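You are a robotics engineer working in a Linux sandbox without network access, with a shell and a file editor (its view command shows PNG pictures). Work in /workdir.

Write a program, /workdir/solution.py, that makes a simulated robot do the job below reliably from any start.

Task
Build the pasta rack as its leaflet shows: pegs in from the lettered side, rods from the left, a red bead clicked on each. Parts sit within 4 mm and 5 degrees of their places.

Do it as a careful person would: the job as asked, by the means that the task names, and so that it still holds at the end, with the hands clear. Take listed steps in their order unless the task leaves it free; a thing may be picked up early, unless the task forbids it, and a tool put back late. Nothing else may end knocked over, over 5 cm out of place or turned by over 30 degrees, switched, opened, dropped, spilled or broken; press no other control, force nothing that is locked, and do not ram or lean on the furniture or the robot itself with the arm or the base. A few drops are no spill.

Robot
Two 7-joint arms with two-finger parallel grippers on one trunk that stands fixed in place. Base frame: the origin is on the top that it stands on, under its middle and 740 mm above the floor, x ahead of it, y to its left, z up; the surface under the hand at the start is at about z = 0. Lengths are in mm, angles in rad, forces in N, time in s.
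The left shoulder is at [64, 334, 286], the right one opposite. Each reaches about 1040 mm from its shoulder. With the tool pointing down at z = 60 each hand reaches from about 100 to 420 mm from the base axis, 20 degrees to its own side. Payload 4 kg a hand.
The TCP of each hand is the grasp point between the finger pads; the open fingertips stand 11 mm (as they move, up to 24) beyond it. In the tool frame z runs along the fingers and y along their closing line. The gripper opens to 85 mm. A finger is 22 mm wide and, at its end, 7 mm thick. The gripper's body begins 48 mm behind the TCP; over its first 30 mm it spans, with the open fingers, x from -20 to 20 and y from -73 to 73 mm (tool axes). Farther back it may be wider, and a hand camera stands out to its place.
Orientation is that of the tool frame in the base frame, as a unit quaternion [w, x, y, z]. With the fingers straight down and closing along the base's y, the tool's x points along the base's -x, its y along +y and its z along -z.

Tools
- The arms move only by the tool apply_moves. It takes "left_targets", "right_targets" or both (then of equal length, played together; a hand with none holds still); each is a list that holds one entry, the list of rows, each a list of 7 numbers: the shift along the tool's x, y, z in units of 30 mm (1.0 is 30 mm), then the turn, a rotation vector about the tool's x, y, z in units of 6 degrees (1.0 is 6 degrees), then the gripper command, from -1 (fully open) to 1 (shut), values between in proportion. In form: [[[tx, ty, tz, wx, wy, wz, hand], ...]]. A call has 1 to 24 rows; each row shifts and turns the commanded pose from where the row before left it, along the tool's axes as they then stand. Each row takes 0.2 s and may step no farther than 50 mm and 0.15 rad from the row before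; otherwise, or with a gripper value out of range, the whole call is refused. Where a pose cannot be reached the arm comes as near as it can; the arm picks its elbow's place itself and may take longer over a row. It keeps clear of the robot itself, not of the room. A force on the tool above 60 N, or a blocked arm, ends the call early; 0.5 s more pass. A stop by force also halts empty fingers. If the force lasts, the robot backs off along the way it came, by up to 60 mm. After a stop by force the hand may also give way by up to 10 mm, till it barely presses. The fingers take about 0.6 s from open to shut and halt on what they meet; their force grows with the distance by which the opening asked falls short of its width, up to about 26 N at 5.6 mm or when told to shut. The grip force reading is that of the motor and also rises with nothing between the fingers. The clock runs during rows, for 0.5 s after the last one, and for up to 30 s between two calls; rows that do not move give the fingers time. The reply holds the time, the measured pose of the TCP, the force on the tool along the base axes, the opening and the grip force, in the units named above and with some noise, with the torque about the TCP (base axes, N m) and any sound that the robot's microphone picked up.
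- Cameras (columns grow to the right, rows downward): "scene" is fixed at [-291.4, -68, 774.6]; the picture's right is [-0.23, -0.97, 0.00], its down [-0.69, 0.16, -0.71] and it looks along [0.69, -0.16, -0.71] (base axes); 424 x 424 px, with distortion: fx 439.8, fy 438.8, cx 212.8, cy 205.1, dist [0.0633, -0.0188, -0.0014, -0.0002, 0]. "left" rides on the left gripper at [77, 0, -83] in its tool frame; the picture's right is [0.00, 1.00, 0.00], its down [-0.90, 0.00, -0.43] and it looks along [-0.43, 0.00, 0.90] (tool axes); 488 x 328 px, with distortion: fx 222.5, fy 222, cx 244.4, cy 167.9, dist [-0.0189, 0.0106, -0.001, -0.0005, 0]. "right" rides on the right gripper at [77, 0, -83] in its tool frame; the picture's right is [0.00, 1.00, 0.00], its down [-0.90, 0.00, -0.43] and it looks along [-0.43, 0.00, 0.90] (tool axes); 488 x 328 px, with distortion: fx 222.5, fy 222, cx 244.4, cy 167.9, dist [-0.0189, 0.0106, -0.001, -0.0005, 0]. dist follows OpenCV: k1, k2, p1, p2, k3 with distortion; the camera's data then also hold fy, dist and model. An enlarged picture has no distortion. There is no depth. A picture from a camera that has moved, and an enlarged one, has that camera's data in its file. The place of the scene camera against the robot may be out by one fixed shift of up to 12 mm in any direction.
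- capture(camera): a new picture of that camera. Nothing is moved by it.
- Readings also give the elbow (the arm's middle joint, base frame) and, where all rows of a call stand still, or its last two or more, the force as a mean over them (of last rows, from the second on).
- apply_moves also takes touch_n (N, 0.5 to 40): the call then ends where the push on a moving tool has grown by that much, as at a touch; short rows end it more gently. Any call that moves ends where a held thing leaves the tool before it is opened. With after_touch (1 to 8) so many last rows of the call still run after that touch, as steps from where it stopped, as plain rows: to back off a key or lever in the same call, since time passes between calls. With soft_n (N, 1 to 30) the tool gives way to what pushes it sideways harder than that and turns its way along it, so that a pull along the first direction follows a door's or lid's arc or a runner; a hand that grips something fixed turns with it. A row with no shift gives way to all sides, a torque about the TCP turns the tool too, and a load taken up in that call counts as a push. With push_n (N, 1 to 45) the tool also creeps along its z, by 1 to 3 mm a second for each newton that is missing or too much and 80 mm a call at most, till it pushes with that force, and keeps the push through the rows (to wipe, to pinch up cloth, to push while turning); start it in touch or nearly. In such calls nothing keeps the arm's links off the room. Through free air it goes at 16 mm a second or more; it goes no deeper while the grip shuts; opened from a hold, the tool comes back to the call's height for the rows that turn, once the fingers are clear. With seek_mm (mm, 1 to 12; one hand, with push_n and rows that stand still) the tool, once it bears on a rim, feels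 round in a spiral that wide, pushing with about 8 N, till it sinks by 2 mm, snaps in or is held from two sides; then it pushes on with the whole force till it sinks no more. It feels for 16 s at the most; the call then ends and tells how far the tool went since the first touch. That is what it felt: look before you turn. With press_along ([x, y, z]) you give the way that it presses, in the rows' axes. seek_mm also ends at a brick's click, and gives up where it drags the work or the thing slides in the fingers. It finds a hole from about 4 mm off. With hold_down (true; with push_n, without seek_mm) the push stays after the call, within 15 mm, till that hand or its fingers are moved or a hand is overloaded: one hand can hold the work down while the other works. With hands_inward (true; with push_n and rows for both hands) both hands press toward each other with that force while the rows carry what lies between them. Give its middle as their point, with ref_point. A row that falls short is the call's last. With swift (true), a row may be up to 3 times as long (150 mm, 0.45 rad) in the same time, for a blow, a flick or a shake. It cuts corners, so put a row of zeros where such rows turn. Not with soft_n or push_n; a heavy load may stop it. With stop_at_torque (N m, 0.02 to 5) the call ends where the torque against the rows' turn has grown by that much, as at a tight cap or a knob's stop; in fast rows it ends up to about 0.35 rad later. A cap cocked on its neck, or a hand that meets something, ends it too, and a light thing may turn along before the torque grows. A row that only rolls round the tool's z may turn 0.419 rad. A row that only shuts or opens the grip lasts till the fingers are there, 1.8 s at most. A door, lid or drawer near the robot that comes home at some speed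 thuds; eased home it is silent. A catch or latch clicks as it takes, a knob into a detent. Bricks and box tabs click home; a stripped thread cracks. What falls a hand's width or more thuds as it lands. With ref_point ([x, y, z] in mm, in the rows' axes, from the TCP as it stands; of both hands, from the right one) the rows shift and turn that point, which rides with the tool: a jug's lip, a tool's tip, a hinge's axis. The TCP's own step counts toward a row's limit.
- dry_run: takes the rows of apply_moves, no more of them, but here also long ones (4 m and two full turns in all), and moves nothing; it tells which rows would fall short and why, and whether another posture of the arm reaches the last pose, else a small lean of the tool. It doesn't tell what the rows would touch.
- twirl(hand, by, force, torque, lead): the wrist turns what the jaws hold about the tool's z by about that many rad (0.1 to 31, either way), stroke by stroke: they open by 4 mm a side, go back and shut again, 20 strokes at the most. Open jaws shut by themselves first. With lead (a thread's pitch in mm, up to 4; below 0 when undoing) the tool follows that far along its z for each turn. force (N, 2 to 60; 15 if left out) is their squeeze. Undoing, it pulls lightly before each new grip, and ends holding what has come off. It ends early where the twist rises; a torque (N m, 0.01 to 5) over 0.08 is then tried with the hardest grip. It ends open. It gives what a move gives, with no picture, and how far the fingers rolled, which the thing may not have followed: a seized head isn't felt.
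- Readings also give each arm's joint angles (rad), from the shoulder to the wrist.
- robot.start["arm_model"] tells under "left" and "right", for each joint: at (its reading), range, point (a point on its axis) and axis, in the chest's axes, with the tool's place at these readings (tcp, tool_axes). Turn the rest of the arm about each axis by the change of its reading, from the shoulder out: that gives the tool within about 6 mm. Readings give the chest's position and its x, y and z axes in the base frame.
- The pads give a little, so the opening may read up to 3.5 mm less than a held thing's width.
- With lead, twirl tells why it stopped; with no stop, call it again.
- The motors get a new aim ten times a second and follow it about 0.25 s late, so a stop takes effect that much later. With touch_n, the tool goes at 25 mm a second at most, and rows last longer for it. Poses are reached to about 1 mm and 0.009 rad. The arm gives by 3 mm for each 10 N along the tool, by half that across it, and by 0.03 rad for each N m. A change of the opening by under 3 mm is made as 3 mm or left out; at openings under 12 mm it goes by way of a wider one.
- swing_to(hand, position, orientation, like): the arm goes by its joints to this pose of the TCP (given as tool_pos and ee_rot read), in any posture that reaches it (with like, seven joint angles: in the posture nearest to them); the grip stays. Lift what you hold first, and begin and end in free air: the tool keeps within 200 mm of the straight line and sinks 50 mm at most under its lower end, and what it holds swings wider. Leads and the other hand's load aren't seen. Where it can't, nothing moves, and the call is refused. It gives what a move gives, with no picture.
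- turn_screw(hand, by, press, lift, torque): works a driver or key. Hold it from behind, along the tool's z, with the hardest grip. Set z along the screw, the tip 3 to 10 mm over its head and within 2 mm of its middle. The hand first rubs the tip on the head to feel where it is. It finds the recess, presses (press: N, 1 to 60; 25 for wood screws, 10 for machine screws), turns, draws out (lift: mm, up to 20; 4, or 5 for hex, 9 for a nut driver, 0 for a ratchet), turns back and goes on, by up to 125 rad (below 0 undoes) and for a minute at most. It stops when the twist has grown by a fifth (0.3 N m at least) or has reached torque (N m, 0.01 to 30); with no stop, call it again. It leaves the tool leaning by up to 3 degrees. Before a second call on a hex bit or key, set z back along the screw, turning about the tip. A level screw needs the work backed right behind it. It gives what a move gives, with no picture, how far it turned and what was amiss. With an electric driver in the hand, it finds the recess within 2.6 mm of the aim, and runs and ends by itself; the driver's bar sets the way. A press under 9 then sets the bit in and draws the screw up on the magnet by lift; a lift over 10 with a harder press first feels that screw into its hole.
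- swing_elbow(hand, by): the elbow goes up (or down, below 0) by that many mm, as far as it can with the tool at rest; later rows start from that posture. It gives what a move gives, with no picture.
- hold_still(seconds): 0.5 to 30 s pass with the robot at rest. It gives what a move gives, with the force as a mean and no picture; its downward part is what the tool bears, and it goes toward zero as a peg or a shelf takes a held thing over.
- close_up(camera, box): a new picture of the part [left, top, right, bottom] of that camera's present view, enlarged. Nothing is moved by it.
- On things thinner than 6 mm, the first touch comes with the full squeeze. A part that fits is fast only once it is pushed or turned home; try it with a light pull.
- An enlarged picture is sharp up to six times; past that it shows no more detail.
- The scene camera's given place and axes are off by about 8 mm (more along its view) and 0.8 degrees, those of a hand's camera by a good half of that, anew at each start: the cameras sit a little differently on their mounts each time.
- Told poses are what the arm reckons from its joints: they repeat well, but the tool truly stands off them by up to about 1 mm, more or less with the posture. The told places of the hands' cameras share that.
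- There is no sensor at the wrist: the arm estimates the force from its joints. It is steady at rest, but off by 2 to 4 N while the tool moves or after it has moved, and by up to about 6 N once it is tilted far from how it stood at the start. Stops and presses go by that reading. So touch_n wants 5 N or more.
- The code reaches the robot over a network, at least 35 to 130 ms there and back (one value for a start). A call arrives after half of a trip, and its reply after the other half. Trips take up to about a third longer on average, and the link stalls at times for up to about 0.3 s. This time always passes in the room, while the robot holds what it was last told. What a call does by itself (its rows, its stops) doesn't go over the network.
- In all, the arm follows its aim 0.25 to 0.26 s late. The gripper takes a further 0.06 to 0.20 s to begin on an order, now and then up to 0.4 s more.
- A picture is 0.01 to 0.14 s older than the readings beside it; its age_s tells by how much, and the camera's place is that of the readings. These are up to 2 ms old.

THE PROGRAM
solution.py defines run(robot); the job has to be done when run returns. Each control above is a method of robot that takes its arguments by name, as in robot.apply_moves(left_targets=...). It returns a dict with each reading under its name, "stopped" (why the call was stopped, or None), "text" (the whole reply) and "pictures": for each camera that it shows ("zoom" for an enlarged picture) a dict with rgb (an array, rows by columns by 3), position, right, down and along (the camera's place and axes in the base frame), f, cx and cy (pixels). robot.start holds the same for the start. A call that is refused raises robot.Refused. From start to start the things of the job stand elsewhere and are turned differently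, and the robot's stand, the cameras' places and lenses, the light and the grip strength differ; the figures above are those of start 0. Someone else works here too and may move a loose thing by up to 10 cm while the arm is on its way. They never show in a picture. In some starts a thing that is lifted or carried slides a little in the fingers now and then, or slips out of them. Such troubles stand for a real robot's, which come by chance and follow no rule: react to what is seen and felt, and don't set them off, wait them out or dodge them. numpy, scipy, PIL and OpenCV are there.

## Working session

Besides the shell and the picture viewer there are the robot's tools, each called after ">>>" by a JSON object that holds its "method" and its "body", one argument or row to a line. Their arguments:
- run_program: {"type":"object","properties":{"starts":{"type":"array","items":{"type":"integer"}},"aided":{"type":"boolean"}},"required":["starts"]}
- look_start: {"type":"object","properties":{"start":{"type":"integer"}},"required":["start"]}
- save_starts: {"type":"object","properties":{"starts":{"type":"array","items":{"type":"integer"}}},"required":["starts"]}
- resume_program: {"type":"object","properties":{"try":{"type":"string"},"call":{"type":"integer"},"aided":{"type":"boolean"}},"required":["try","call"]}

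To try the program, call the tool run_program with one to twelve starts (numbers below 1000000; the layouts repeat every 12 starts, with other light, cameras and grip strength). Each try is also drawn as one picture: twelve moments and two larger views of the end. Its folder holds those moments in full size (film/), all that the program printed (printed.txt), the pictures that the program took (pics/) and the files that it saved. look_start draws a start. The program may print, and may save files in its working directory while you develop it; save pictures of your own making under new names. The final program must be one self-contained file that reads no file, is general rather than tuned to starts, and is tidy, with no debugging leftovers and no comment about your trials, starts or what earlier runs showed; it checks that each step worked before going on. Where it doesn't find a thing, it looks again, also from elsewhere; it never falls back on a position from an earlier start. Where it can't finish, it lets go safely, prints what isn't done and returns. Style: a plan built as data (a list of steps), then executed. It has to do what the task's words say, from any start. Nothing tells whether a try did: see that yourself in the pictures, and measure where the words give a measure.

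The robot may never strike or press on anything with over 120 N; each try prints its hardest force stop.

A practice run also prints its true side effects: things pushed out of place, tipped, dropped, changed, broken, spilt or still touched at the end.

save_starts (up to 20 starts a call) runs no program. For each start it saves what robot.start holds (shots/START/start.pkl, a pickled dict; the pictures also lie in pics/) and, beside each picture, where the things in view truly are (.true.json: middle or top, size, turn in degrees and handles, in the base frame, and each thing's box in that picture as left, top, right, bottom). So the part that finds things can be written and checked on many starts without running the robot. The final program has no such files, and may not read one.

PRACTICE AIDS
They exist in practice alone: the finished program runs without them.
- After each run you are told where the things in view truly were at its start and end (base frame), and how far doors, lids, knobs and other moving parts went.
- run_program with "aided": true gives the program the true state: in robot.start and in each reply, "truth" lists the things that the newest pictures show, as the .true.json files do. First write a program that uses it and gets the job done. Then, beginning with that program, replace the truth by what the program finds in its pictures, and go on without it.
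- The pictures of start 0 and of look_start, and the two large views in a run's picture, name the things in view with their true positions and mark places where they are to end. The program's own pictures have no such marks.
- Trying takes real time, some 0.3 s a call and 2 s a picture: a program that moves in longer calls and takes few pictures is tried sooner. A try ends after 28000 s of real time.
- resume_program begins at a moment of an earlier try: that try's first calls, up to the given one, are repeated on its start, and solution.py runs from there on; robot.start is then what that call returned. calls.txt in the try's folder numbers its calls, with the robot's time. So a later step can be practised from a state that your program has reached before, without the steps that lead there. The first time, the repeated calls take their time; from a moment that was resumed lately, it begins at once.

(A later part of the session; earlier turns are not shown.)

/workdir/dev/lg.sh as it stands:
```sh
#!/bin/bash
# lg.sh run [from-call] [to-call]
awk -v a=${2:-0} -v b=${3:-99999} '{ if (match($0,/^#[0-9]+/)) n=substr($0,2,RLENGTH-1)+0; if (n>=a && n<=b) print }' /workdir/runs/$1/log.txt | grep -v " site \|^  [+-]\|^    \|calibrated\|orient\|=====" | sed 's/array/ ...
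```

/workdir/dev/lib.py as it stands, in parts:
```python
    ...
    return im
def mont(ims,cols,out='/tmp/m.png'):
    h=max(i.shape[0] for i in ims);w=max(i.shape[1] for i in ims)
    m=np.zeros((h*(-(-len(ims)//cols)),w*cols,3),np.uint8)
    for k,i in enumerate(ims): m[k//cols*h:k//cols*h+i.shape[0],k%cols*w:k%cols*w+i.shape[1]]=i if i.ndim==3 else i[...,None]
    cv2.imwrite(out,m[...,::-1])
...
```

```bash
cd /workdir; W=190 dev/lg.sh 037_start20 395 560 | grep -v "^#[0-9]* ground"
```

```text
#397 measure rod sup 1.00 1.00 n 48 [ 0. 0.14 -1.37 -0.51 0. -0. ] 
#400 grip t=738.1 pos [185.3 348.2 280. ] F [2.2 2.3 2.3] open 9.6 23.8 
#402 measure bar sup 0.99 0.94 n 146 [ 1.08 0.39 -0.32 0.11 -0.23 1.37] 
#402 held rod sup 1.00 1.00 n 36 [-0.47 -0.18 -0.06 0.07 -0.03 -0.11] 
#404 pushed t=745.5 pos [185.3 223.5 278.4] F [1.3 3.7 1.6] open 9.6 23.9 
#405 measure bar sup 0.99 0.95 n 137 [ 1.06 0.38 -0.29 0.1 -0.2 1.35] 
#405 inside [12. 11.84 26.12]
#406 pushed t=747.7 pos [185.1 197.9 278.5] F [0.3 4.2 1.5] open 9.6 24.0 
#407 measure bar sup 1.00 1.00 n 84 [ 1.36 0.53 -0.5 0.3 -0.98 1.4 ] 
#407 inside [37.96 37.21 0.36]
#412 measure rod sup 0.92 0.85 n 162 [-1.7 5.39 -4.17 1.09 0.82 -0.4 ] WIDE
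#412 seated rod 1 (True, ([-1.7 , 5.39, -4.17, 1.09, 0.82, -0.4 ]), ([-2.14, 5.61, -4.06, 1.2 , 0.64, -0.4 ]))
#412 STEP rod 2 thread 754.9
#412 fetch rod 2 ('left', 47, ([ 15., 0., 115.]), ([222., 606., 18.]))
#418 measure rod sup 0.87 0.86 n 139 [-0.44 0.27 0. 0. 0. -0.05] 
#422 grip t=771.8 pos [218.9 618.2 32.4] F [1.9 0.4 2. ] open 9.6 23.9 
#424 lifted t=774.2 pos [219. 617.8 103.8] F [ 1.7 1.1 -0.8] open 9.6 23.9 
#425 held rod sup 0.99 0.98 n 31 [-0.02 -0.13 0.01 0.21 -0.01 -0.18] 
#427 measure foot sup 0.85 0.63 n 327 [-3.63 -1.27 0. 0. 0. 1.5 ] 
#429 measure bar sup 0.99 0.94 n 230 [-0.67 0.81 -0.1 -0.09 -0.43 0.74] 
#429 held rod sup 0.97 0.95 n 73 [-0.06 -0.12 0.02 0.1 -0.02 -0.08] 
#431 pushed t=782.1 pos [217.8 541. 276.9] F [2.3 1.7 1.9] open 9.6 24.6 
#432 measure bar sup 0.98 0.87 n 287 [-0.6 1.2 -0.42 -0.12 -0.32 0.73] 
#432 inside [ 12. 12.16 109.84]
#433 pushed t=785.1 pos [218.1 499.4 276.7] F [1.9 2.1 1.8] open 9.6 23.6 
#434 measure bar sup 0.99 0.97 n 298 [-0.59 0.76 -0.51 -0.09 -0.31 0.72] 
#434 inside [54.16 53.74 68.26]
#435 pushed t=788.2 pos [219.4 456.2 276.3] F [1.3 3.8 1.6] open 9.6 23.7 
#436 measure bar sup 0.99 0.98 n 296 [-0.57 0.99 -0.48 -0.13 -0.28 0.73] 
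#436 inside [95.74 96.81 25.19]
#437 pushed t=790.5 pos [220.2 431.7 276.9] F [1.5 2. 1.3] open 9.6 24.0 
#438 measure bar sup 1.00 0.98 n 278 [-0.63 0.87 -0.64 -0.11 -0.26 0.75] 
#438 inside [122. 121.53 0.47]
#445 measure rod sup 0.91 0.84 n 201 [0.52 0.59 1.33 0.4 2.07 0. ] 
#445 seated rod 2 (True, ([-5.36, 1.72, 1.44, 0.4 , 2.07, 0. ]), ([-5.75, 0.73, 1.38, 0.28, 1.98, -0. ]))
#445 STEP rod 2 feed 801.6
#450 measure rod sup 0.96 0.86 n 61 [ 0. 0.14 -1.24 -0.13 0. 0. ] 
#453 grip t=813.2 pos [222. 345.3 280. ] F [0.5 1.8 1.6] open 9.6 23.8 
#455 measure bar sup 0.97 0.93 n 321 [ 0.25 0.7 -0.36 -0.09 -0.28 0.53] 
#455 held rod sup 0.92 0.90 n 35 [-0.41 -0.14 -0.06 0.07 -0.04 -0.08] 
#458 pushed t=821.3 pos [224.4 223.8 278.3] F [1.9 2.1 0.9] open 9.6 23.8 
#459 measure bar sup 0.97 0.91 n 302 [ 4.16 0.96 -0.32 -0.3 0.71 0.86] 
#459 inside [12. 8.1 28.02]
#460 pushed t=823.8 pos [224.4 195.6 278.7] F [1.6 2.6 0.4] open 9.6 23.7 
#461 measure bar sup 0.97 0.94 n 242 [ 4.08 0.11 -0.07 -0.61 0.52 1.48] 
#461 inside [36.13 35.83 -0.11]
#466 measure rod sup 0.93 0.93 n 119 [-20.83 -6.82 1.84 0.31 0.56 -0.08] WIDE
#466 seated rod 2 (True, ([-20.83, -6.82, 1.84, 0.31, 0.56, -0.08]), ([-21.43, -7.5 , 1.92, 0.08, 0.84, -0.08]))
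#466 STEP rod 3 thread 830.7
#466 fetch rod 3 ('left', 55, ([ 11., 9., 114.]), ([355., 645., 18.]))
#471 measure rod sup 0.97 0.95 n 114 [-0.44 -0.11 0. 0. 0. -0.18] 
#475 grip t=846.0 pos [350.7 656.6 31.5] F [ 2.7 -0.2 2.5] open 9.6 23.6 
#477 lifted t=848.7 pos [350.8 656. 101.6] F [1.8 2. 1.1] open 9.6 23.5 
#478 held rod sup 1.00 1.00 n 42 [-0.06 -0.05 0.01 -0.03 -0.02 0.02] 
#481 measure foot sup 0.87 0.72 n 383 [-1.62 -1.17 0. 0. 0. 0.58] 
#483 measure bar sup 0.99 0.97 n 226 [-0.75 0.4 -0.25 -0.08 -0.3 0.76] 
#483 held rod sup 0.96 0.93 n 72 [-0.11 -0.1 0.01 0. -0.04 0.01] 
#487 pushed t=860.1 pos [249. 541.5 272.3] F [ 0.8 2.5 -0.1] open 9.6 24.4 
#488 measure bar sup 0.99 0.95 n 229 [-0.8 0.45 -0.57 -0.03 -0.35 0.72] 
#488 inside [ 12. 12.63 109.37]
#489 pushed t=863.2 pos [250.5 499.8 272.4] F [1.4 2.9 0.4] open 9.6 24.1 
#490 measure bar sup 0.99 0.97 n 256 [-0.77 0.7 -0.27 -0.03 -0.31 0.62] 
#490 inside [54.63 54.06 67.94]
#491 pushed t=866.3 pos [251.8 458.7 272.5] F [1.8 1.7 1.3] open 9.6 23.9 
#492 measure bar sup 0.98 0.94 n 264 [-0.56 0.72 -0.65 -0.07 -0.3 0.5 ] 
#492 inside [96.06 95.76 26.24]
#493 pushed t=868.5 pos [252.8 431.4 273.1] F [1.1 2.2 0. ] open 9.6 23.6 
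#494 measure bar sup 0.97 0.89 n 250 [-0.48 1.13 -0.5 -0.12 -0.21 0.29] 
#494 inside [122. 122.72 -0.72]
#499 measure rod sup 0.87 0.73 n 204 [-1.24 -0.02 3.83 -0.86 0.16 0. ] 
#499 seated rod 3 (True, ([-1.68, -2.48, 3.85, -0.86, 0.16, 0. ]), ([-2.61, -3.98, 3.38, -1.04, 0.31, 0. ]))
#499 STEP rod 3 feed 876.1
#503 measure rod sup 0.91 0.80 n 63 [-12.99 1.25 -0.74 -1.86 -0. 0.02] WIDE
#506 grip t=887.6 pos [261.8 342.2 267.3] F [1.2 1.4 1.5] open 9.2 24.0 
#508 measure bar sup 0.98 0.96 n 320 [ 4.29 0.94 0.34 -0.06 0.49 -0.1 ] 
#509 held rod sup 0.96 0.90 n 68 [ 2.8 0.34 -2.55 -0.13 0.01 0.14] WIDE
#517 aside bar sup 0.78 0.22 n 182 [ 3.58 9.47 -13.14 0.32 0.55 0.2 ] 
#517 own rod sup 0.72 0.34 n 88 [-0.41 0.07 1.45 -0.08 -1.04 0.11] 
#517 aside rod sup 0.72 0.34 n 88 [-0.41 0.07 1.45 -0.08 -1.04 0.11] 
#517 tip shift [ 0.51 -0.21 -2.54]
#521 pushed t=914.2 pos [267.2 221.3 276.8] F [ 1.1 7.9 -1.5] open 9.2 24.1 
#522 measure bar sup 0.96 0.93 n 295 [ 9.8 0.62 0.37 0.14 3.2 -0.29] WIDE
#522 inside [12. 7.66 23.03]
#523 pushed t=917.1 pos [269.1 199.4 280.1] F [ 0.6 10.2 6.1] open 9.2 23.6 
#524 measure bar sup 0.41 0.22 n 311 [ 5.06 7.19 0.39 0.17 -0.08 0.06] WIDE
#524 TROUBLE the right cross bar is not where it was
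#527 measure foot sup 0.52 0.41 n 67 [-0.98 -8.21 0. 0. 0. -2.18] WIDE
#528 measure foot sup 0.69 0.56 n 89 [-1.37 5.52 0. 0. 0. 0.43] WIDE
#538 measure post sup 0.95 0.87 n 121 [-0.57 1.19 -0.13 -0.63 -0.17 -0.35] 
#538 seated left post (True, ([-0.57, 1.19, -0.13, -0.63, -0.17, -0.35]), ([-0.57, 1.19, -0.13, -0.63, -0.17, -0.35]))
#542 measure post sup 0.24 0.12 n 78 [-10.6 5.12 -0.02 -0.08 -0.19 -0.13] WIDE
#542 seated right post (np.False_, ([-0.36, 0.2 , -0.13, -0.16, -0.1 , -0.02]), ([-0.36, 0.2 , -0.13, -0.16, -0.1 , -0.02]))
#547 measure post sup 0.00 0.00 n 61 [0. 0. 0. 0. 0. 0.] 
#547 seated right post (np.False_, ([-0.36, 0.2 , -0.13, -0.16, -0.1 , -0.02]), ([-0.36, 0.2 , -0.13, -0.16, -0.1 , -0.02]))
#555 measure post sup 0.85 0.06 n 172 [ 0.21 0.53 -0.01 -0.27 -0.32 0.64] 
#555 seated right post (np.False_, ([-0.36, 0.2 , -0.13, -0.16, -0.1 , -0.02]), ([-0.36, 0.2 , -0.13, -0.16, -0.1 , -0.02]))
#555 TROUBLE right post is not in its seat
```

```bash
cd /workdir; cat > dev/mo.py <<'EOF'
import sys,glob,cv2,numpy as np
run=sys.argv[1]; ims=[]
for n in sys.argv[2:]:
    for f in sorted(glob.glob('/workdir/runs/%s/ov_%s*.png'%(run,n if not n.isdigit() else '%03d_'%int(n)))):
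        im=cv2.imread(f); im=cv2.resize(im,(640,int(640*im.shape[0]/im.shape[1])),interpolation=cv2.INTER_AREA)
        cv2.putText(im,f.split('/')[-1][3:-4],(4,16),0,.55,(0,0,255),2); ims.append(im)
cols=min(3,len(ims)) if len(ims)!=4 else 2
h=max(i.shape[0] for i in ims); m=np.zeros((h*(-(-len(ims)//cols)),640*cols,3),np.uint8)
for k,i in enumerate(ims): m[k//cols*h:k//cols*h+i.shape[0],k%cols*640:k%cols*640+640]=i
cv2.imwrite('/tmp/m.png',m)
EOF
python dev/mo.py 037_start20 412 466 499 503 508 509 517_own 522 524
```

```text
(no output)
```

View /tmp/m.png

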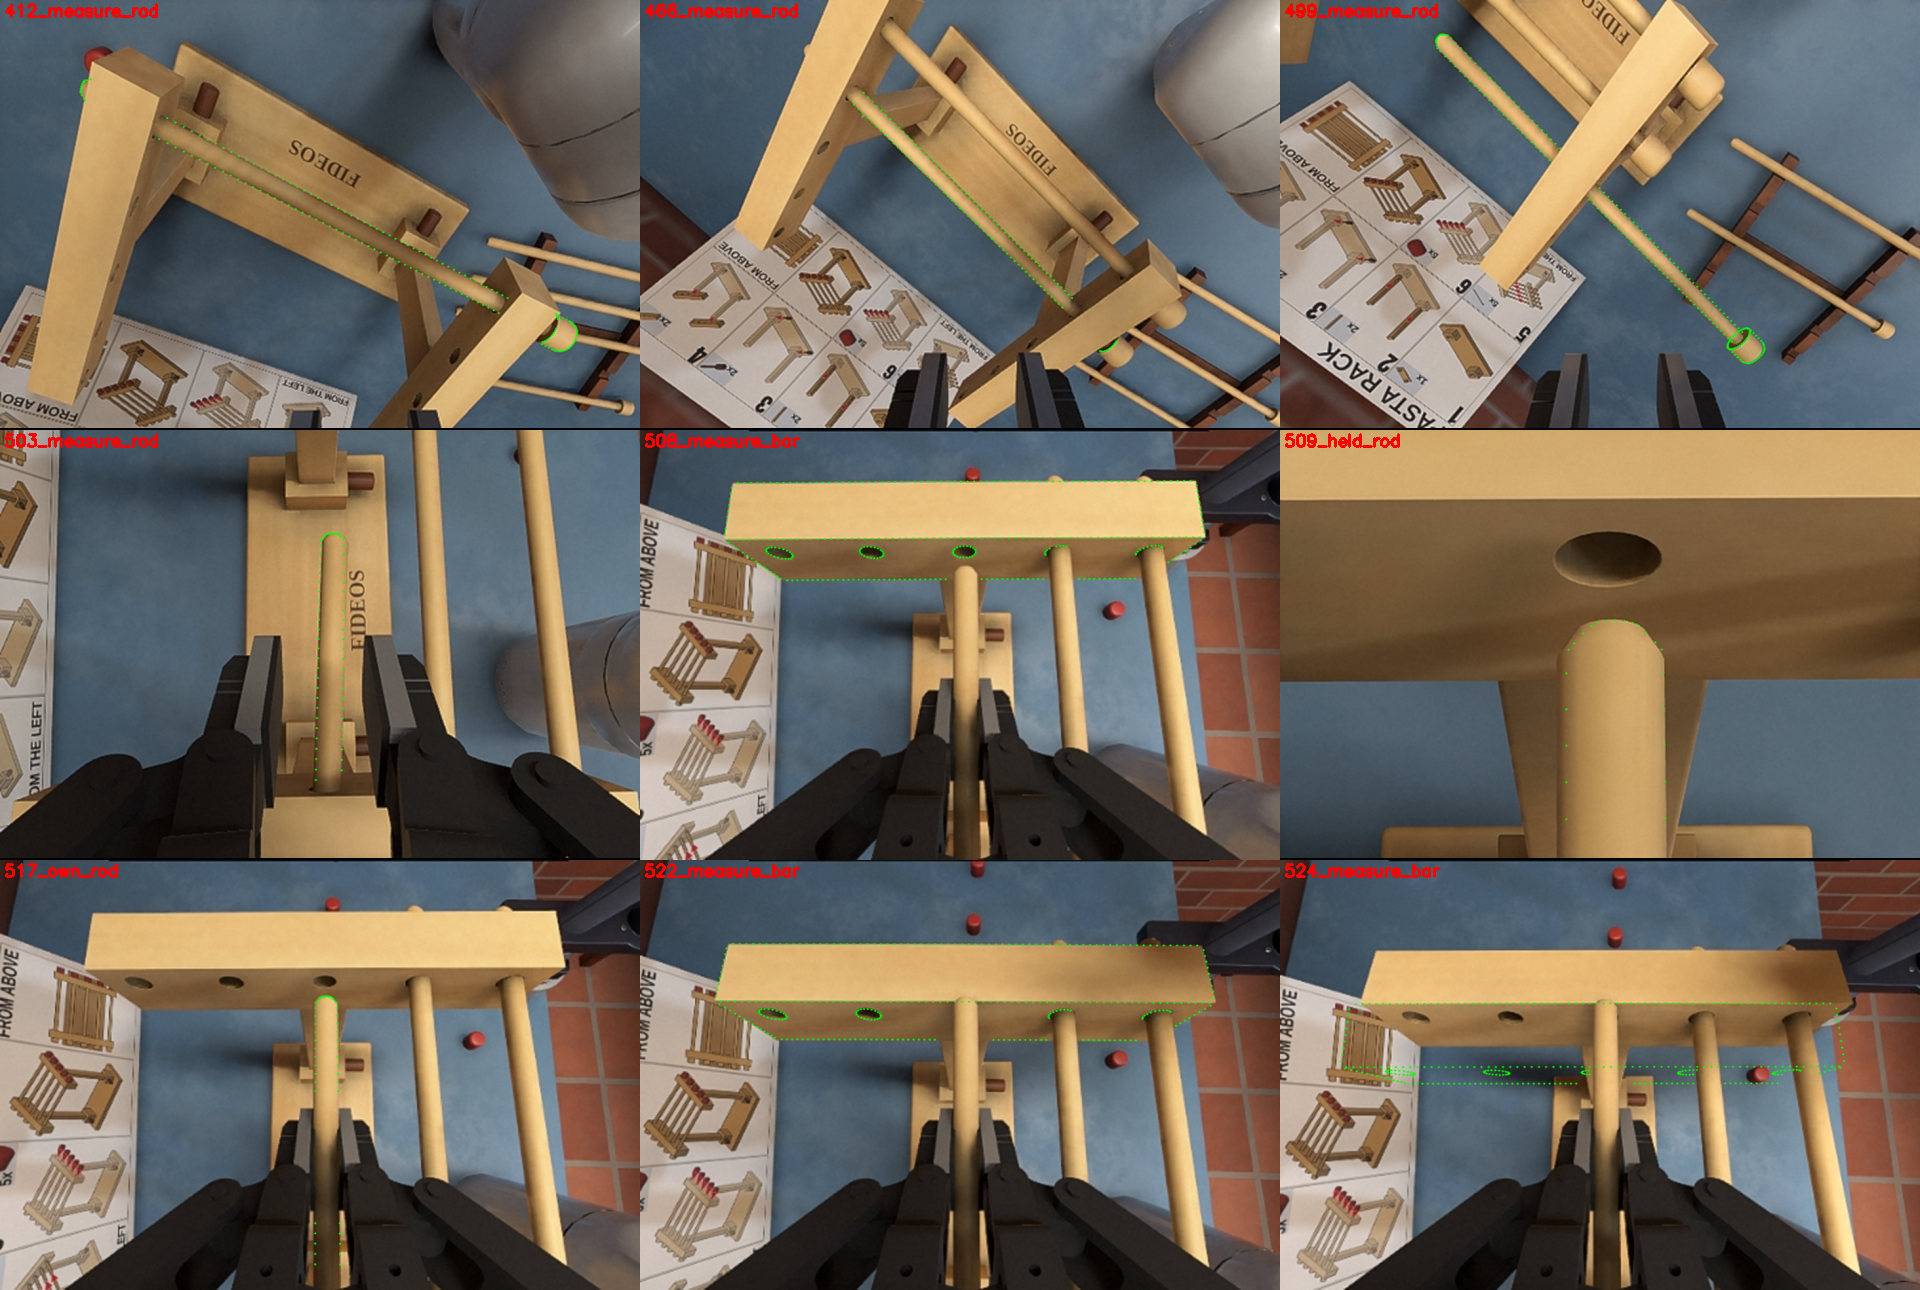

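```bash
cd /workdir; W=150 dev/lg.sh 037_start18 572 615 | grep -v "^#[0-9]* ground"; echo; W=150 dev/lg.sh 037_start19 505 546 | grep -v "^#[0-9]* ground"; grep -a "seated rod" runs/037_start{18,19,21,22}/log.txt | sed 's/array//g; s/  */ /g; s/runs.037_start//; s/.log.txt//' | cut -c1-80 | head -42
```

```text
#572 held rod sup 0.98 0.96 n 48 [-0.05 -0.18 0.01 0.14 -0.02 -0.08] 
#574 measure foot sup 0.91 0.82 n 399 [ 0.47 -0.02 -0. 0. 0. -0.08] 
#576 measure bar sup 0.99 0.92 n 240 [ 0.11 -0.25 -0.43 0.1 -0.19 0.08] 
#576 held rod sup 0.92 0.81 n 74 [-0.08 -0.29 0.01 0.05 -0.02 -0.01] 
#580 pushed t=980.2 pos [354.3 272.5 273.2] F [ 1.3 -5.7 3.1] open 9.5 39.0 
#581 measure bar sup 0.99 0.92 n 250 [ 2.2 -0.29 -0.39 0.06 0.05 0.09] 
#581 inside [ 12. 10.45 111.55]
#582 pushed t=983.2 pos [355.5 230.9 273.5] F [ 0.3 -1.7 2.2] open 9.5 38.8 
#583 measure bar sup 1.00 0.99 n 278 [ 0.58 -0.21 -0.27 0.02 -0.22 0.1 ] 
#583 inside [52.45 53.92 68.08]
#584 pushed t=986.2 pos [357.5 188.9 273.9] F [ 0.9 -3.1 2.3] open 9.5 38.8 
#585 measure bar sup 0.98 0.95 n 266 [ 0.33 -0.23 -0.32 -0.01 -0.16 0.07] 
#585 inside [95.92 95.99 26.01]
#586 pushed t=988.4 pos [358.3 163.4 274. ] F [ 1.1 -3.3 3.5] open 9.5 38.8 
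#587 measure bar sup 0.99 0.97 n 271 [ 3.98 -0.02 -0.21 0.05 0.52 0.12] 
#587 inside [122. 118.04 3.96]
#588 pushed t=989.3 pos [358.2 159.6 274.1] F [ 0.5 -3.5 3.9] open 9.5 39.2 
#589 measure bar sup 0.98 0.94 n 261 [ 3.97 -0.32 -0.05 0.07 0.54 0.13] 
#589 inside [122. 121.63 0.37]
#594 measure rod sup 0.92 0.54 n 165 [-23.17 0.93 -0.06 -1.22 1.18 0.74] WIDE
#594 seated rod 3 (True, ([-26.51, -2.55, 0.01, -1.22, 1.18, 0.74]), ([-26.36, -1.99, 3.97, -1.14, 1.16, 0.74]))
#594 STEP rod 3 feed 995.5
#598 measure rod sup 0.91 0.74 n 61 [-9.7 0.85 -0.63 -0.99 -0. 0.01] WIDE
#601 grip t=1005.7 pos [357.3 73.5 270.4] F [ 0. -3.3 1.3] open 9.5 39.4 
#603 measure bar sup 0.97 0.94 n 311 [11.63 -0.03 0.26 0.06 -0.21 -0.52] 
#604 held rod sup 0.95 0.83 n 64 [ 2.55 0.08 0.53 -0.07 0.01 0.09] WIDE
#607 aside bar sup 0.92 0.86 n 354 [-0.64 -3.07 -1.94 -0.17 0.28 0.02] 
#607 own rod sup 0.58 0.13 n 75 [-0.17 0.47 3.22 -0.03 0.04 0.04] 
#607 aside rod sup 0.58 0.13 n 75 [-0.17 0.47 3.22 -0.03 0.04 0.04] 
#607 tip shift [ 1.7 -0.51 -2.7 ]
#609 pushed t=1017.7 pos [362.9 -52.6 278.2] F [ 0.3 -0.7 1.5] open 9.5 38.9 
#610 measure bar sup 0.97 0.94 n 292 [17.58 -0.25 0.51 0.04 2.4 -0.23] WIDE
#610 inside [12. 6.18 21.19]
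#611 pushed t=1020.4 pos [364.9 -70.1 281.3] F [-1.2 3.7 4.2] open 9.5 38.8 
#612 measure bar sup 0.52 0.26 n 207 [ 8.88 18.53 -0.05 0.18 0.04 0.11] WIDE
#612 TROUBLE the right cross bar is not where it was
#615 measure foot sup 0.83 0.73 n 100 [ 0.09 -11.48 -0. 0. 0. 0.07] WIDE

#508 grip t=870.3 pos [309.6 687.1 35.1] F [1.5 1. 2.2] open 9.6 34.8 
#510 lifted t=872.9 pos [309.7 687.8 104.7] F [-0.2 1.3 1.1] open 9.6 35.0 
#511 held rod sup 0.96 0.91 n 34 [ 0.46 -0.02 -0.06 -0.01 0.16 0.01] 
#513 measure foot sup 0.90 0.77 n 391 [-0.43 -0.8 0. 0. 0. -0.12] 
#515 measure bar sup 0.99 0.98 n 144 [-0.04 1.21 0.01 0.05 -0.09 -0.12] 
#515 held rod sup 0.92 0.91 n 74 [ 0.41 -0.12 -0.06 0.03 0.14 -0.01] 
#520 pushed t=882.8 pos [359.5 570.1 277.7] F [0.2 1.9 1.4] open 9.6 34.4 
#521 measure bar sup 0.99 0.75 n 165 [-0.5 1.21 -0.09 0.04 -0.16 -0.24] 
#521 inside [ 12. 11.93 110.07]
#522 pushed t=885.8 pos [359.7 528.1 277.7] F [-0.1 1. 1.9] open 9.6 34.5 
#523 measure bar sup 0.96 0.85 n 204 [-0.98 1.36 -0.15 -0. -0.21 -0.37] 
#523 inside [53.93 54.15 67.85]
#524 pushed t=888.7 pos [360.7 485.8 277.8] F [0.6 1.4 1.9] open 9.6 34.9 
#525 measure bar sup 1.00 1.00 n 201 [-0.9 1.34 0.07 -0.04 -0.17 -0.46] 
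#525 inside [96.15 96.53 25.47]
#526 pushed t=890.9 pos [361.9 459.7 278.3] F [0.1 1. 1. ] open 9.6 34.4 
#527 measure bar sup 0.99 0.96 n 183 [-0.89 1.11 0.05 -0.01 -0.12 -0.47] 
#527 inside [122. 122.5 -0.5]
#534 measure rod sup 0.89 0.86 n 204 [ 0.73 0.42 1.73 -0.62 1.05 -0. ] 
#534 seated rod 4 (True, ([-2.25, -1.33, 1.76, -0.62, 1.05, 0. ]), ([-2.77, -2.58, 1.24, -0.63, 1.25, 0. ]))
#534 STEP rod 4 feed 902.9
#539 measure rod sup 0.94 0.83 n 61 [-6.4 0.31 -0.53 -1.03 0. 0.02] WIDE
#542 grip t=914.5 pos [367.9 373. 276.2] F [0.3 0.6 1.4] open 9.6 34.9 
#544 measure bar sup 0.43 0.12 n 234 [-12.06 -0.46 -0.16 -0.05 -0.08 -3.52] WIDE
#544 TROUBLE the right cross bar is not where it was
18:#455 seated rod 1 (np.False_, ([-5.13, -0. , -0.31, -0. , 1.8 , -0. ]), ([-7.
18:#460 seated rod 1 (np.False_, ([-5.13, -0. , -0.23, -0. , 1.8 , -0. ]), ([-7.
18:#464 seated rod 1 (True, ([-22.15, -13.7 , -0.5 , 0.69, 1.59, -0.51]), ([-24.
18:#490 seated rod 1 (True, ([-0.48, 0.2 , -0.57, -0.01, -0.11, -0. ]), ([-1.5 ,
18:#525 seated rod 2 (True, ([-4.41, 3.05, 0.49, 0.96, 1.87, 0. ]), ([-5.11, 3.1
18:#559 seated rod 2 (True, ([-0.52, -0.22, -0.08, -0.06, -0.11, -0. ]), ([-0.97
18:#594 seated rod 3 (True, ([-26.51, -2.55, 0.01, -1.22, 1.18, 0.74]), ([-26.36
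18:#627 seated rod 1 (True, ([ 2.89, -0.81, 0.39, 0.33, -0.52, 0.07]), ([ 2.65, 
18:#628 seated rod 2 (True, ([ 2.39, -0.11, -0.29, 0.32, -0.51, 0.04]), ([ 2.11,
18:#629 seated rod 3 (np.False_, ([ -0.44, 0. , 149.08, 0. , 1.8 , -0. ]), ([ -0
18:#632 seated rod 3 (True, ([ 0.27, 3.93, -0.09, 1.19, -0.09, -0. ]), ([-0.18, 
19:#362 seated rod 1 (True, ([-3.37, 0.65, 0.61, 0.2 , 1.39, 0. ]), ([-3.69, -0.
19:#382 seated rod 1 (True, ([-1.66, 4.54, -1.96, 0.64, 0.65, -0.19]), ([-1.77, 
19:#418 seated rod 2 (True, ([-3.98, 1.27, 0.56, 0.35, 1.51, -0. ]), ([-3.3 , 2.
19:#439 seated rod 2 (True, ([-22.45, -5.66, 1.94, 0.31, 0.57, -0.08]), ([-22.09
19:#470 seated rod 3 (True, ([-4.8 , 0.45, 1.55, 0.24, 1.47, 0. ]), ([-5.27, -0.
19:#497 seated rod 3 (True, ([-0.81, -0.91, -0.95, -0.12, -0.25, -0.01]), ([-0.9
19:#534 seated rod 4 (True, ([-2.25, -1.33, 1.76, -0.62, 1.05, 0. ]), ([-2.77, -
19:#574 seated rod 1 (True, ([ 5.44, -0.24, -13.3 , 0.26, -0.67, 0.08]), ([ 5.61
19:#575 seated rod 2 (True, ([-0.71, 3.59, -1.52, 1.12, -0.42, 0.29]), ([-0.6 , 
19:#578 seated rod 3 (True, ([ 3.93, 3.29, -14.06, 0.27, -0.19, 0.02]), ([ 4.02,
19:#581 seated rod 4 (True, ([-4.84, 2.31, -0.24, 0.34, 0.28, -0.05]), ([-4.64, 
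19:#609 seated rod 1 (True, ([-5.32, -0.73, 3.91, -0.21, 1.32, 0.13]), ([-5.31, 
19:#610 seated rod 2 (True, ([ 5.23, 4.07, 0.01, 0.15, -0.45, 0.03]), ([ 5.22, 3
19:#611 seated rod 3 (True, ([ 4.59, -4.57, -2.21, 0.09, -0.1 , 0. ]), ([ 4.57, 
19:#614 seated rod 4 (np.False_, ([-4.69, 0. , 13.62, -0. , 1.8 , 0. ]), ([-4.56
19:#619 seated rod 4 (True, ([-13.77, 0.1 , 11.51, 0.41, 2.97, -0.55]), ([-13.63
19:#762 seated rod 1 (np.False_, ([ 1.24, 7.88, 9.57, 2.14, -0.23, 0. ]), ([ 0.0
19:#766 seated rod 1 (True, ([-1.68, 8.64, -3.23, 1.59, 0.36, -0.26]), ([ -2.95,
19:#767 seated rod 2 (np.False_, ([ 0.62, 7.98, 6.42, 2.14, -0.08, -0. ]), ([-0.
19:#770 seated rod 2 (np.False_, ([0., 0., 2., 0., 0., 0.]), ([-0.63, -9.13, -4.
19:#775 seated rod 2 (True, ([-15.59, 0.59, 1.88, 0.64, 1.91, -0.57]), ([-16.22,
19:#776 seated rod 3 (True, ([-9.86, 3.63, -1.35, 0.58, 1.74, -0.46]), ([-9.86, 
19:#777 seated rod 4 (np.False_, ([ -0.45, 0. , 148.7 , -0. , 1.8 , -0. ]), ([ 0
19:#780 seated rod 4 (np.False_, ([ -0.45, 0. , 148.71, -0. , 1.8 , -0. ]), ([ 0
19:#785 seated rod 4 (np.False_, ([ -0.45, -0. , 148.72, -0. , 1.8 , -0. ]), ([ 
19:#790 seated rod 4 (np.False_, ([ -0.45, -0. , 148.72, -0. , 1.8 , -0. ]), ([ 
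21:#375 seated rod 1 (True, ([-7.46, -0.24, -5.04, -0.11, 2.51, 0.13]), ([-9.23,
21:#400 seated rod 1 (True, ([-0.14, 2.55, -4.36, 0.37, -0.17, 0.01]), ([-1.23, 
21:#437 seated rod 2 (True, ([-3.12, -0.16, -3.09, 0.05, 1.41, 0. ]), ([-4.16, 1
21:#460 seated rod 2 (True, ([-2.44, 2.17, -3.17, 0.51, 0.43, -0.1 ]), ([-2.92, 
21:#493 seated rod 3 (True, ([-2.98, 0.98, -4.01, 0.48, 1.31, 0. ]), ([-3.41, 1.
```

```bash
cd /workdir; W=150 dev/lg.sh 037_start13 258 325 | head -30; echo; W=150 dev/lg.sh 037_start15 296 322;  W=150 dev/lg.sh 037_start16 343 364; python dev/mo.py 037_start13 274 322; cp /tmp/m.png /tmp/m1.png
```

```text
#258 lifted t=554.4 pos [ 345.7 -260.6 97.5] F [ 0.9 -0.3 -0.9] open 15.7 38.1 
#259 held peg sup 1.00 1.00 n 80 [-0.43 0.04 -0.08 0.14 0.1 0.29] 
#265 ground (0, '')
#266 measure foot sup 0.68 0.81 n 30 [ 0.5 -2.14 0. 0. 0. -0.01] 
#268 measure foot sup 0.93 0.82 n 42 [-1.34 -0.62 0. 0. 0. 0.4 ] 
#269 held peg sup 0.97 0.93 n 81 [-0.43 0.07 -0.08 0.1 0.05 0.22] 
#271 pushed t=568.2 pos [251.3 200.5 49.2] F [ 0.7 -0.9 0.4] open 15.7 37.9 
#272 measure foot sup 0.92 0.83 n 57 [ 0.09 -0.14 0. 0. 0. -0.02] 
#272 inside [12. 12.25 41.75]
#273 pushed t=571.3 pos [291.8 208.1 49.5] F [-2.1 -0.2 1.8] open 15.7 38.1 
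#274 measure foot sup 0.45 0.35 n 97 [ 6.96 -6.26 0. 0. 0. -3.03] WIDE
#274 TROUBLE the foot is not where it was
#286 ground (40, ([ 486., -364., 8.]))
#286 TROUBLE something unknown lies in the hand's way
#286 refused left [ 1.26 0.86 0.47 1.43 2.18 -0.68 1.15] -> [ 1.15 0.85 0.23 1.41 1.34 -0.05 1.65] [ 371.1 -278.6 98.2] [ 500.64 -341.61 177.32]
#292 ground (0, '')
#294 put t=618.1 pos [ 476. -210. 28.] F [ 1.3 -1.4 0.4] open 15.7 38.0 
#297 measure peg sup 0.97 0.96 n 151 [-1.17 -0.85 -0. 0. 0. -0.07] 
#310 measure foot sup 0.26 0.21 n 377 [ 1.67 2.52 0. 0. 0. -0.56] 
#316 measure foot sup 0.25 0.24 n 570 [-0.61 1.74 0. 0. 0. 0.52] 
#322 measure foot sup 0.29 0.19 n 638 [0.6 1.03 0. 0. 0. 0.1 ] 
#322 TROUBLE the foot is not where it was
#323 measure foot sup 0.29 0.18 n 639 [0.66 2.48 0. 0. 0. 0.24] 

#298 astray left [ 0.49 -0.03 0.27 1.84 0.02 1.29 -0.21] -> [ 0.23 -0.02 0.02 1.83 0.01 1.3 -0.2 ] [359.2 265.1 320.5] [359.07 264.49 320.69]
#300 measure post sup 0.95 0.85 n 164 [ 0.05 -0.08 0.07 0.55 0.12 0.17] 
#301 held bar sup 0.99 0.98 n 105 [ 0.01 -0.04 0.26 -0.01 0.26 0. ] WIDE
#307 sink -1.7 t=558.1 pos [361.5 265.8 268.4] F [-1. -1.2 2.5] open 28.1 22.8 
#310 measure bar sup 0.50 0.41 n 150 [ -6.19 -17.03 0.02 0.04 -0.08 -0.47] WIDE
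#310 seated left cross bar (np.False_, ([ 0.18, 0.91, -1.67, -0.38, -0. , -0.12]), ([ 0.67, -1.19, -1.6 , 0.16, 0.11, 0.05]))
#313 measure bar sup 0.07 0.01 n 361 [-2.96 -1.18 -0.14 -0.05 -0.02 0.04] 
#313 seated left cross bar (np.False_, ([ 0.18, 0.91, -1.67, -0.38, -0. , -0.12]), ([ 0.67, -1.19, -1.6 , 0.16, 0.11, 0.05]))
#317 measure bar sup 0.25 0.10 n 361 [ 1.03 2.27 0.08 0.13 0.05 -0.12] 
#317 seated left cross bar (np.False_, ([ 0.18, 0.91, -1.67, -0.38, -0. , -0.12]), ([ 0.67, -1.19, -1.6 , 0.16, 0.11, 0.05]))
#321 measure bar sup 0.49 0.40 n 195 [-5. 9.27 0.03 -0.08 -0.07 1.3 ] WIDE
#321 seated left cross bar (np.False_, ([ 0.18, 0.91, -1.67, -0.38, -0. , -0.12]), ([ 0.67, -1.19, -1.6 , 0.16, 0.11, 0.05]))
#321 TROUBLE left cross bar is not in its seat
#348 sink -1.0 t=654.3 pos [352. 299.3 270.7] F [ 0.7 -0.4 5.2] open 28.0 29.6 
#351 measure bar sup 0.40 0.28 n 161 [-7.25 -6.32 0. 0.06 0.01 0.71] WIDE
#351 seated left cross bar (np.False_, ([-0.22, 0.96, -1.04, -0.1 , 0.1 , -0.23]), ([-0.74, -1.31, -0.98, 0.43, 0.04, 0.79]))
#354 measure bar sup 0.40 0.28 n 150 [-10.55 -5.63 0.01 -0. -0.01 -0.84] WIDE
#354 seated left cross bar (np.False_, ([-0.22, 0.96, -1.04, -0.1 , 0.1 , -0.23]), ([-0.74, -1.31, -0.98, 0.43, 0.04, 0.79]))
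#359 measure bar sup 0.26 0.14 n 378 [-1.25 2.62 0.1 0.29 -0.13 0.65] 
#359 seated left cross bar (np.False_, ([-0.22, 0.96, -1.04, -0.1 , 0.1 , -0.23]), ([-0.74, -1.31, -0.98, 0.43, 0.04, 0.79]))
#363 measure bar sup 0.50 0.22 n 195 [ 11.81 -15.36 -0.09 0.07 0.15 1.93] WIDE
#363 seated left cross bar (np.False_, ([-0.22, 0.96, -1.04, -0.1 , 0.1 , -0.23]), ([-0.74, -1.31, -0.98, 0.43, 0.04, 0.79]))
#363 TROUBLE left cross bar is not in its seat
```

```bash
cd /workdir; python - <<'EOF'
import glob,cv2,numpy as np
fs=[]
for r,n in (('13',268),('13',274),('13',322),('15',300),('15',310),('15',317),('16',351),('16',359),('21',650)):
    fs+=sorted(glob.glob('runs/037_start%s/ov_%03d_*'%(r,n)))[:1]
ims=[]
for f in fs:
    im=cv2.resize(cv2.imread(f),(640,430),interpolation=cv2.INTER_AREA); cv2.putText(im,f[14:-4],(4,16),0,.55,(0,0,255),2); ims.append(im)
while len(ims)%3: ims.append(0*ims[0])
cv2.imwrite('/tmp/m.png',np.vstack([np.hstack(ims[k:k+3]) for k in range(0,len(ims),3)]))
EOF
```

```text
(no output)
```

View /tmp/m.png

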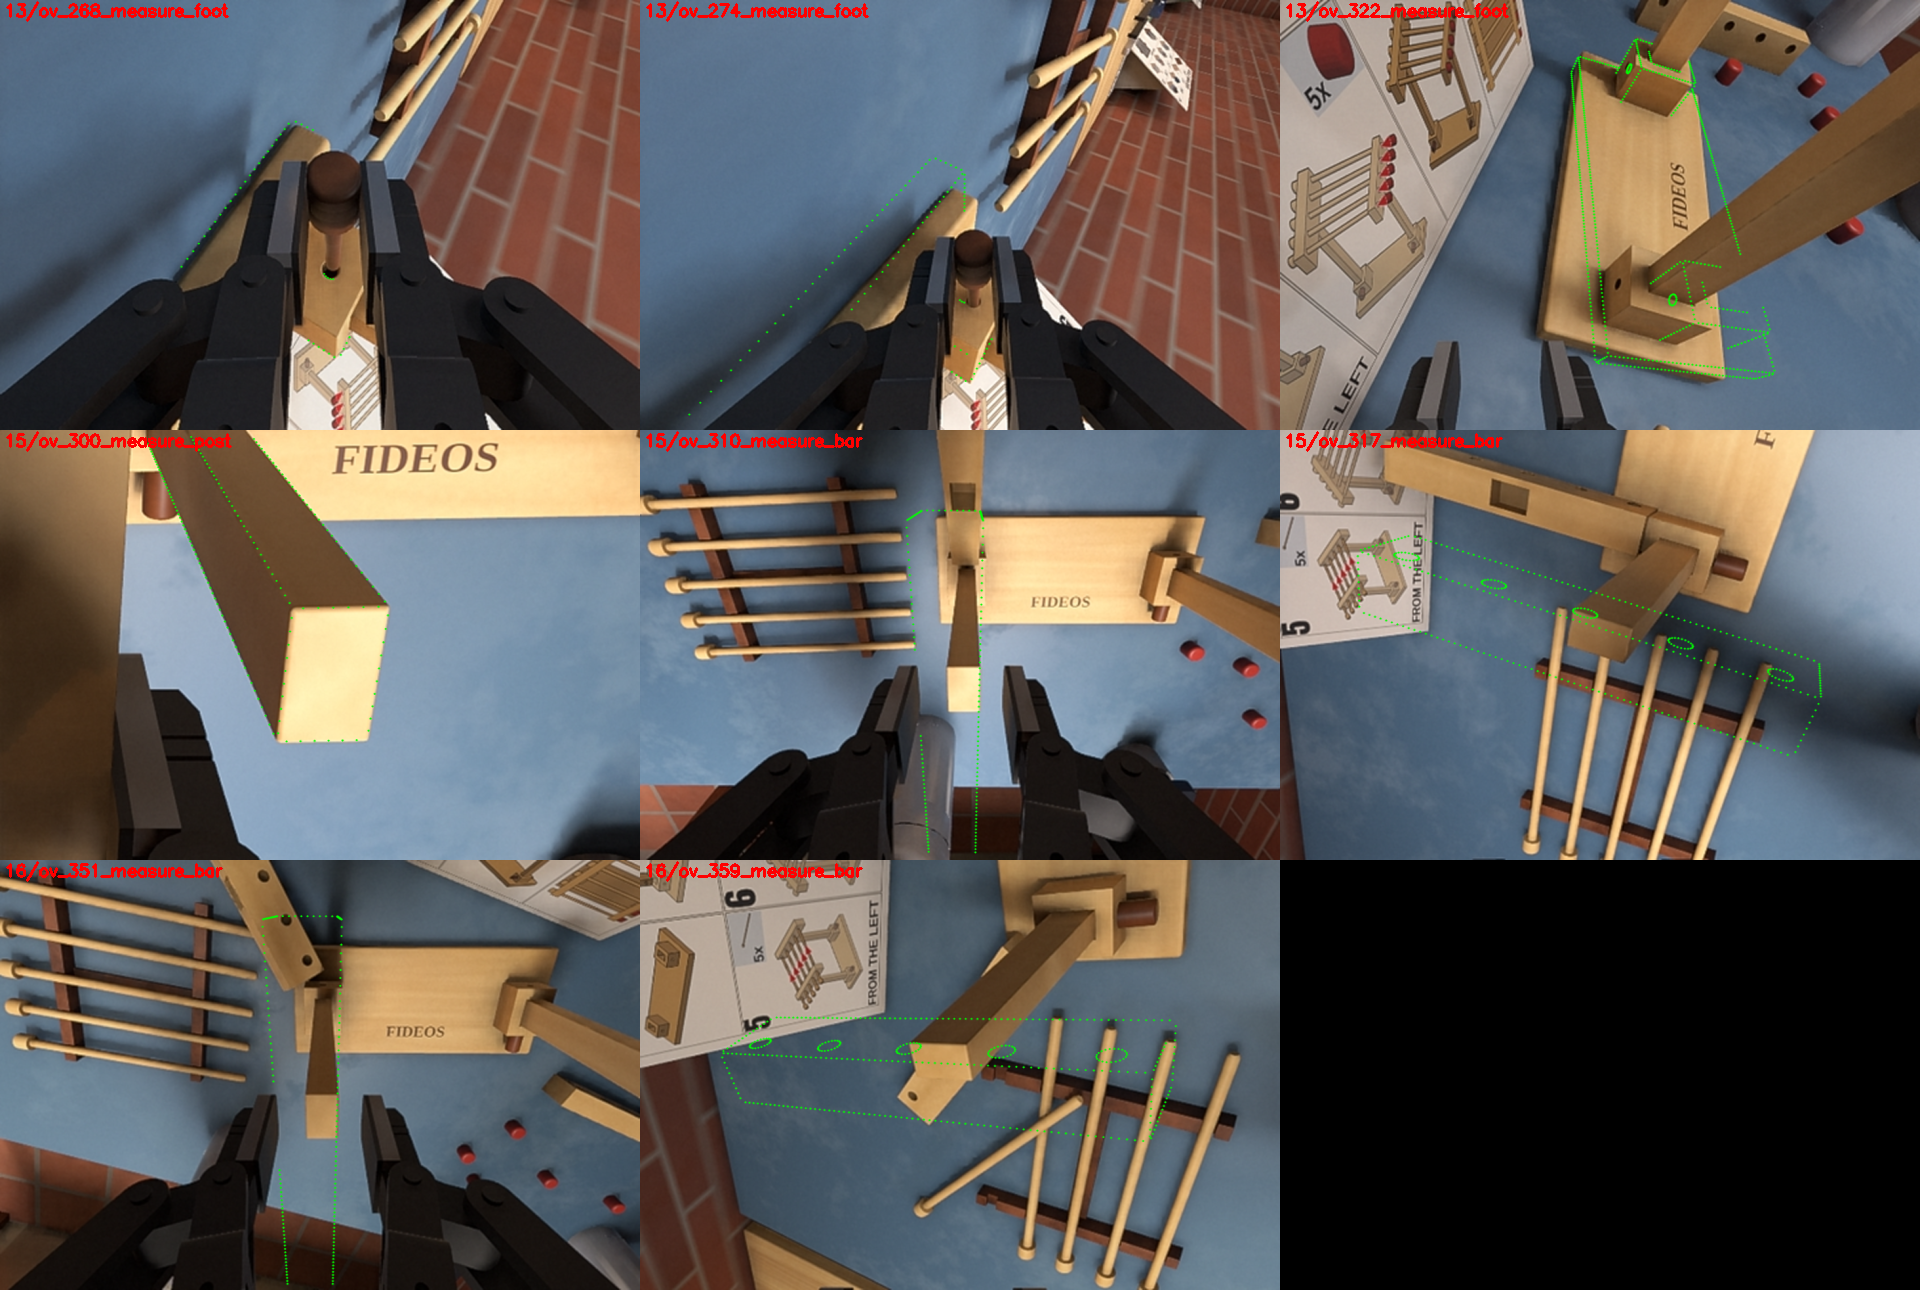

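```bash
cd /workdir; W=150 dev/lg.sh 037_start15 280 302;  W=150 dev/lg.sh 037_start16 325 349; ls runs/037_start15 | head; ls runs/037_start15/pics | sed -n '1,3p'; cat > dev/mo.py <<'EOF'
import sys,glob,cv2,numpy as np
ims=[]; run=None
for n in sys.argv[1:]:
    if 'start' in n: run=n; continue
    pat='/workdir/runs/%s/%s*.png'%(run,'ov_%03d_'%int(n) if n.isdigit() else n if '/' in n else 'ov_'+n)
    for f in sorted(glob.glob(pat)):
        im=cv2.imread(f); im=cv2.resize(im,(560,int(560*im.shape[0]/im.shape[1])),interpolation=cv2.INTER_AREA)
        cv2.putText(im,run[-2:]+' '+f.split('/')[-1][:-4],(4,16),0,.55,(0,0,255),2); ims.append(im)
cols=min(3,len(ims)) if len(ims)!=4 else 2
h=max(i.shape[0] for i in ims); m=np.zeros((h*(-(-len(ims)//cols)),560*cols,3),np.uint8)
for k,i in enumerate(ims): m[k//cols*h:k//cols*h+i.shape[0],k%cols*560:k%cols*560+560]=i
cv2.imwrite('/tmp/m.png',m)
EOF
```

```text
#281 measure peg sup 0.99 0.99 n 34 [-0.02 -0.6 -1.31 -0.35 0.05 -0. ] 
#281 seated right peg (True, ([-0.02, -0.6 , -1.31, -0.35, 0.05, 0. ]), ([-0.02, -0.6 , -1.31, -0.35, 0.05, 0. ]))
#281 STEP left cross bar sink 521.3
#281 fetch left cross bar ('left', 0, ([ 0., 30., 39.]), ([ 323., -126., 22.]))
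#287 measure bar sup 0.99 0.97 n 186 [-2.07 0.02 -0. 0. 0. 0.17] 
#288 ground (0, '')
#291 grip t=536.2 pos [ 322.6 -156.5 39.4] F [-0.3 -0.9 0.4] open 28.1 22.4 
#293 lifted t=538.8 pos [ 322.9 -156.6 109.8] F [ 0.6 0.4 -2.4] open 28.1 22.4 
#294 held bar sup 0.99 0.95 n 105 [-0.64 0.07 -1.48 0.02 -1.39 -0.12] WIDE
#298 astray left [ 0.49 -0.03 0.27 1.84 0.02 1.29 -0.21] -> [ 0.23 -0.02 0.02 1.83 0.01 1.3 -0.2 ] [359.2 265.1 320.5] [359.07 264.49 320.69]
#300 measure post sup 0.95 0.85 n 164 [ 0.05 -0.08 0.07 0.55 0.12 0.17] 
#301 held bar sup 0.99 0.98 n 105 [ 0.01 -0.04 0.26 -0.01 0.26 0. ] WIDE
#329 measure bar sup 0.98 0.98 n 186 [-0.02 0.37 -0. 0. 0. -0.01] 
#330 ground (0, '')
#333 grip t=631.7 pos [ 390.9 -134.4 39.2] F [0.5 0.5 0.6] open 28.0 29.6 
#335 lifted t=634.4 pos [ 391.1 -134.4 110.1] F [-0.7 0.1 -3.7] open 28.0 29.9 
#336 held bar sup 0.96 0.83 n 103 [-0.37 -0.2 -0.98 -0.05 -1.79 -0.18] WIDE
#341 measure post sup 0.98 0.95 n 158 [-0.32 -0.3 0.06 0.53 -0.06 1.02] 
#342 held bar sup 0.98 0.93 n 106 [ 0.04 -0.21 0.83 -0.05 0.96 0.14] WIDE
#348 sink -1.0 t=654.3 pos [352. 299.3 270.7] F [ 0.7 -0.4 5.2] open 28.0 29.6 
calls.txt
ck
film
film.png
log.txt
ov_089_measure_foot.png
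ov_096_held_foot.png
ov_108_measure_foot.png
ov_125_measure_post.png
ov_132_held_post.png
000_left.json
000_left.png
000_right.json
```

```bash
cd /workdir; python dev/mo.py 037_start15 287 294 301 037_start16 329 336 342; cat runs/037_start15/calls.txt | sed -n '299,312p' | cut -c1-200
```

```text
299 549.5 s apply_moves
300 549.6 s close_up
301 549.7 s close_up
302 552.4 s apply_moves
303 553.4 s apply_moves
304 554.1 s apply_moves
305 554.9 s apply_moves
306 555.7 s apply_moves
307 558.1 s apply_moves
308 560.0 s apply_moves
309 561.4 s apply_moves
310 561.5 s close_up
311 564.7 s swing_to
312 565.8 s hold_still
```

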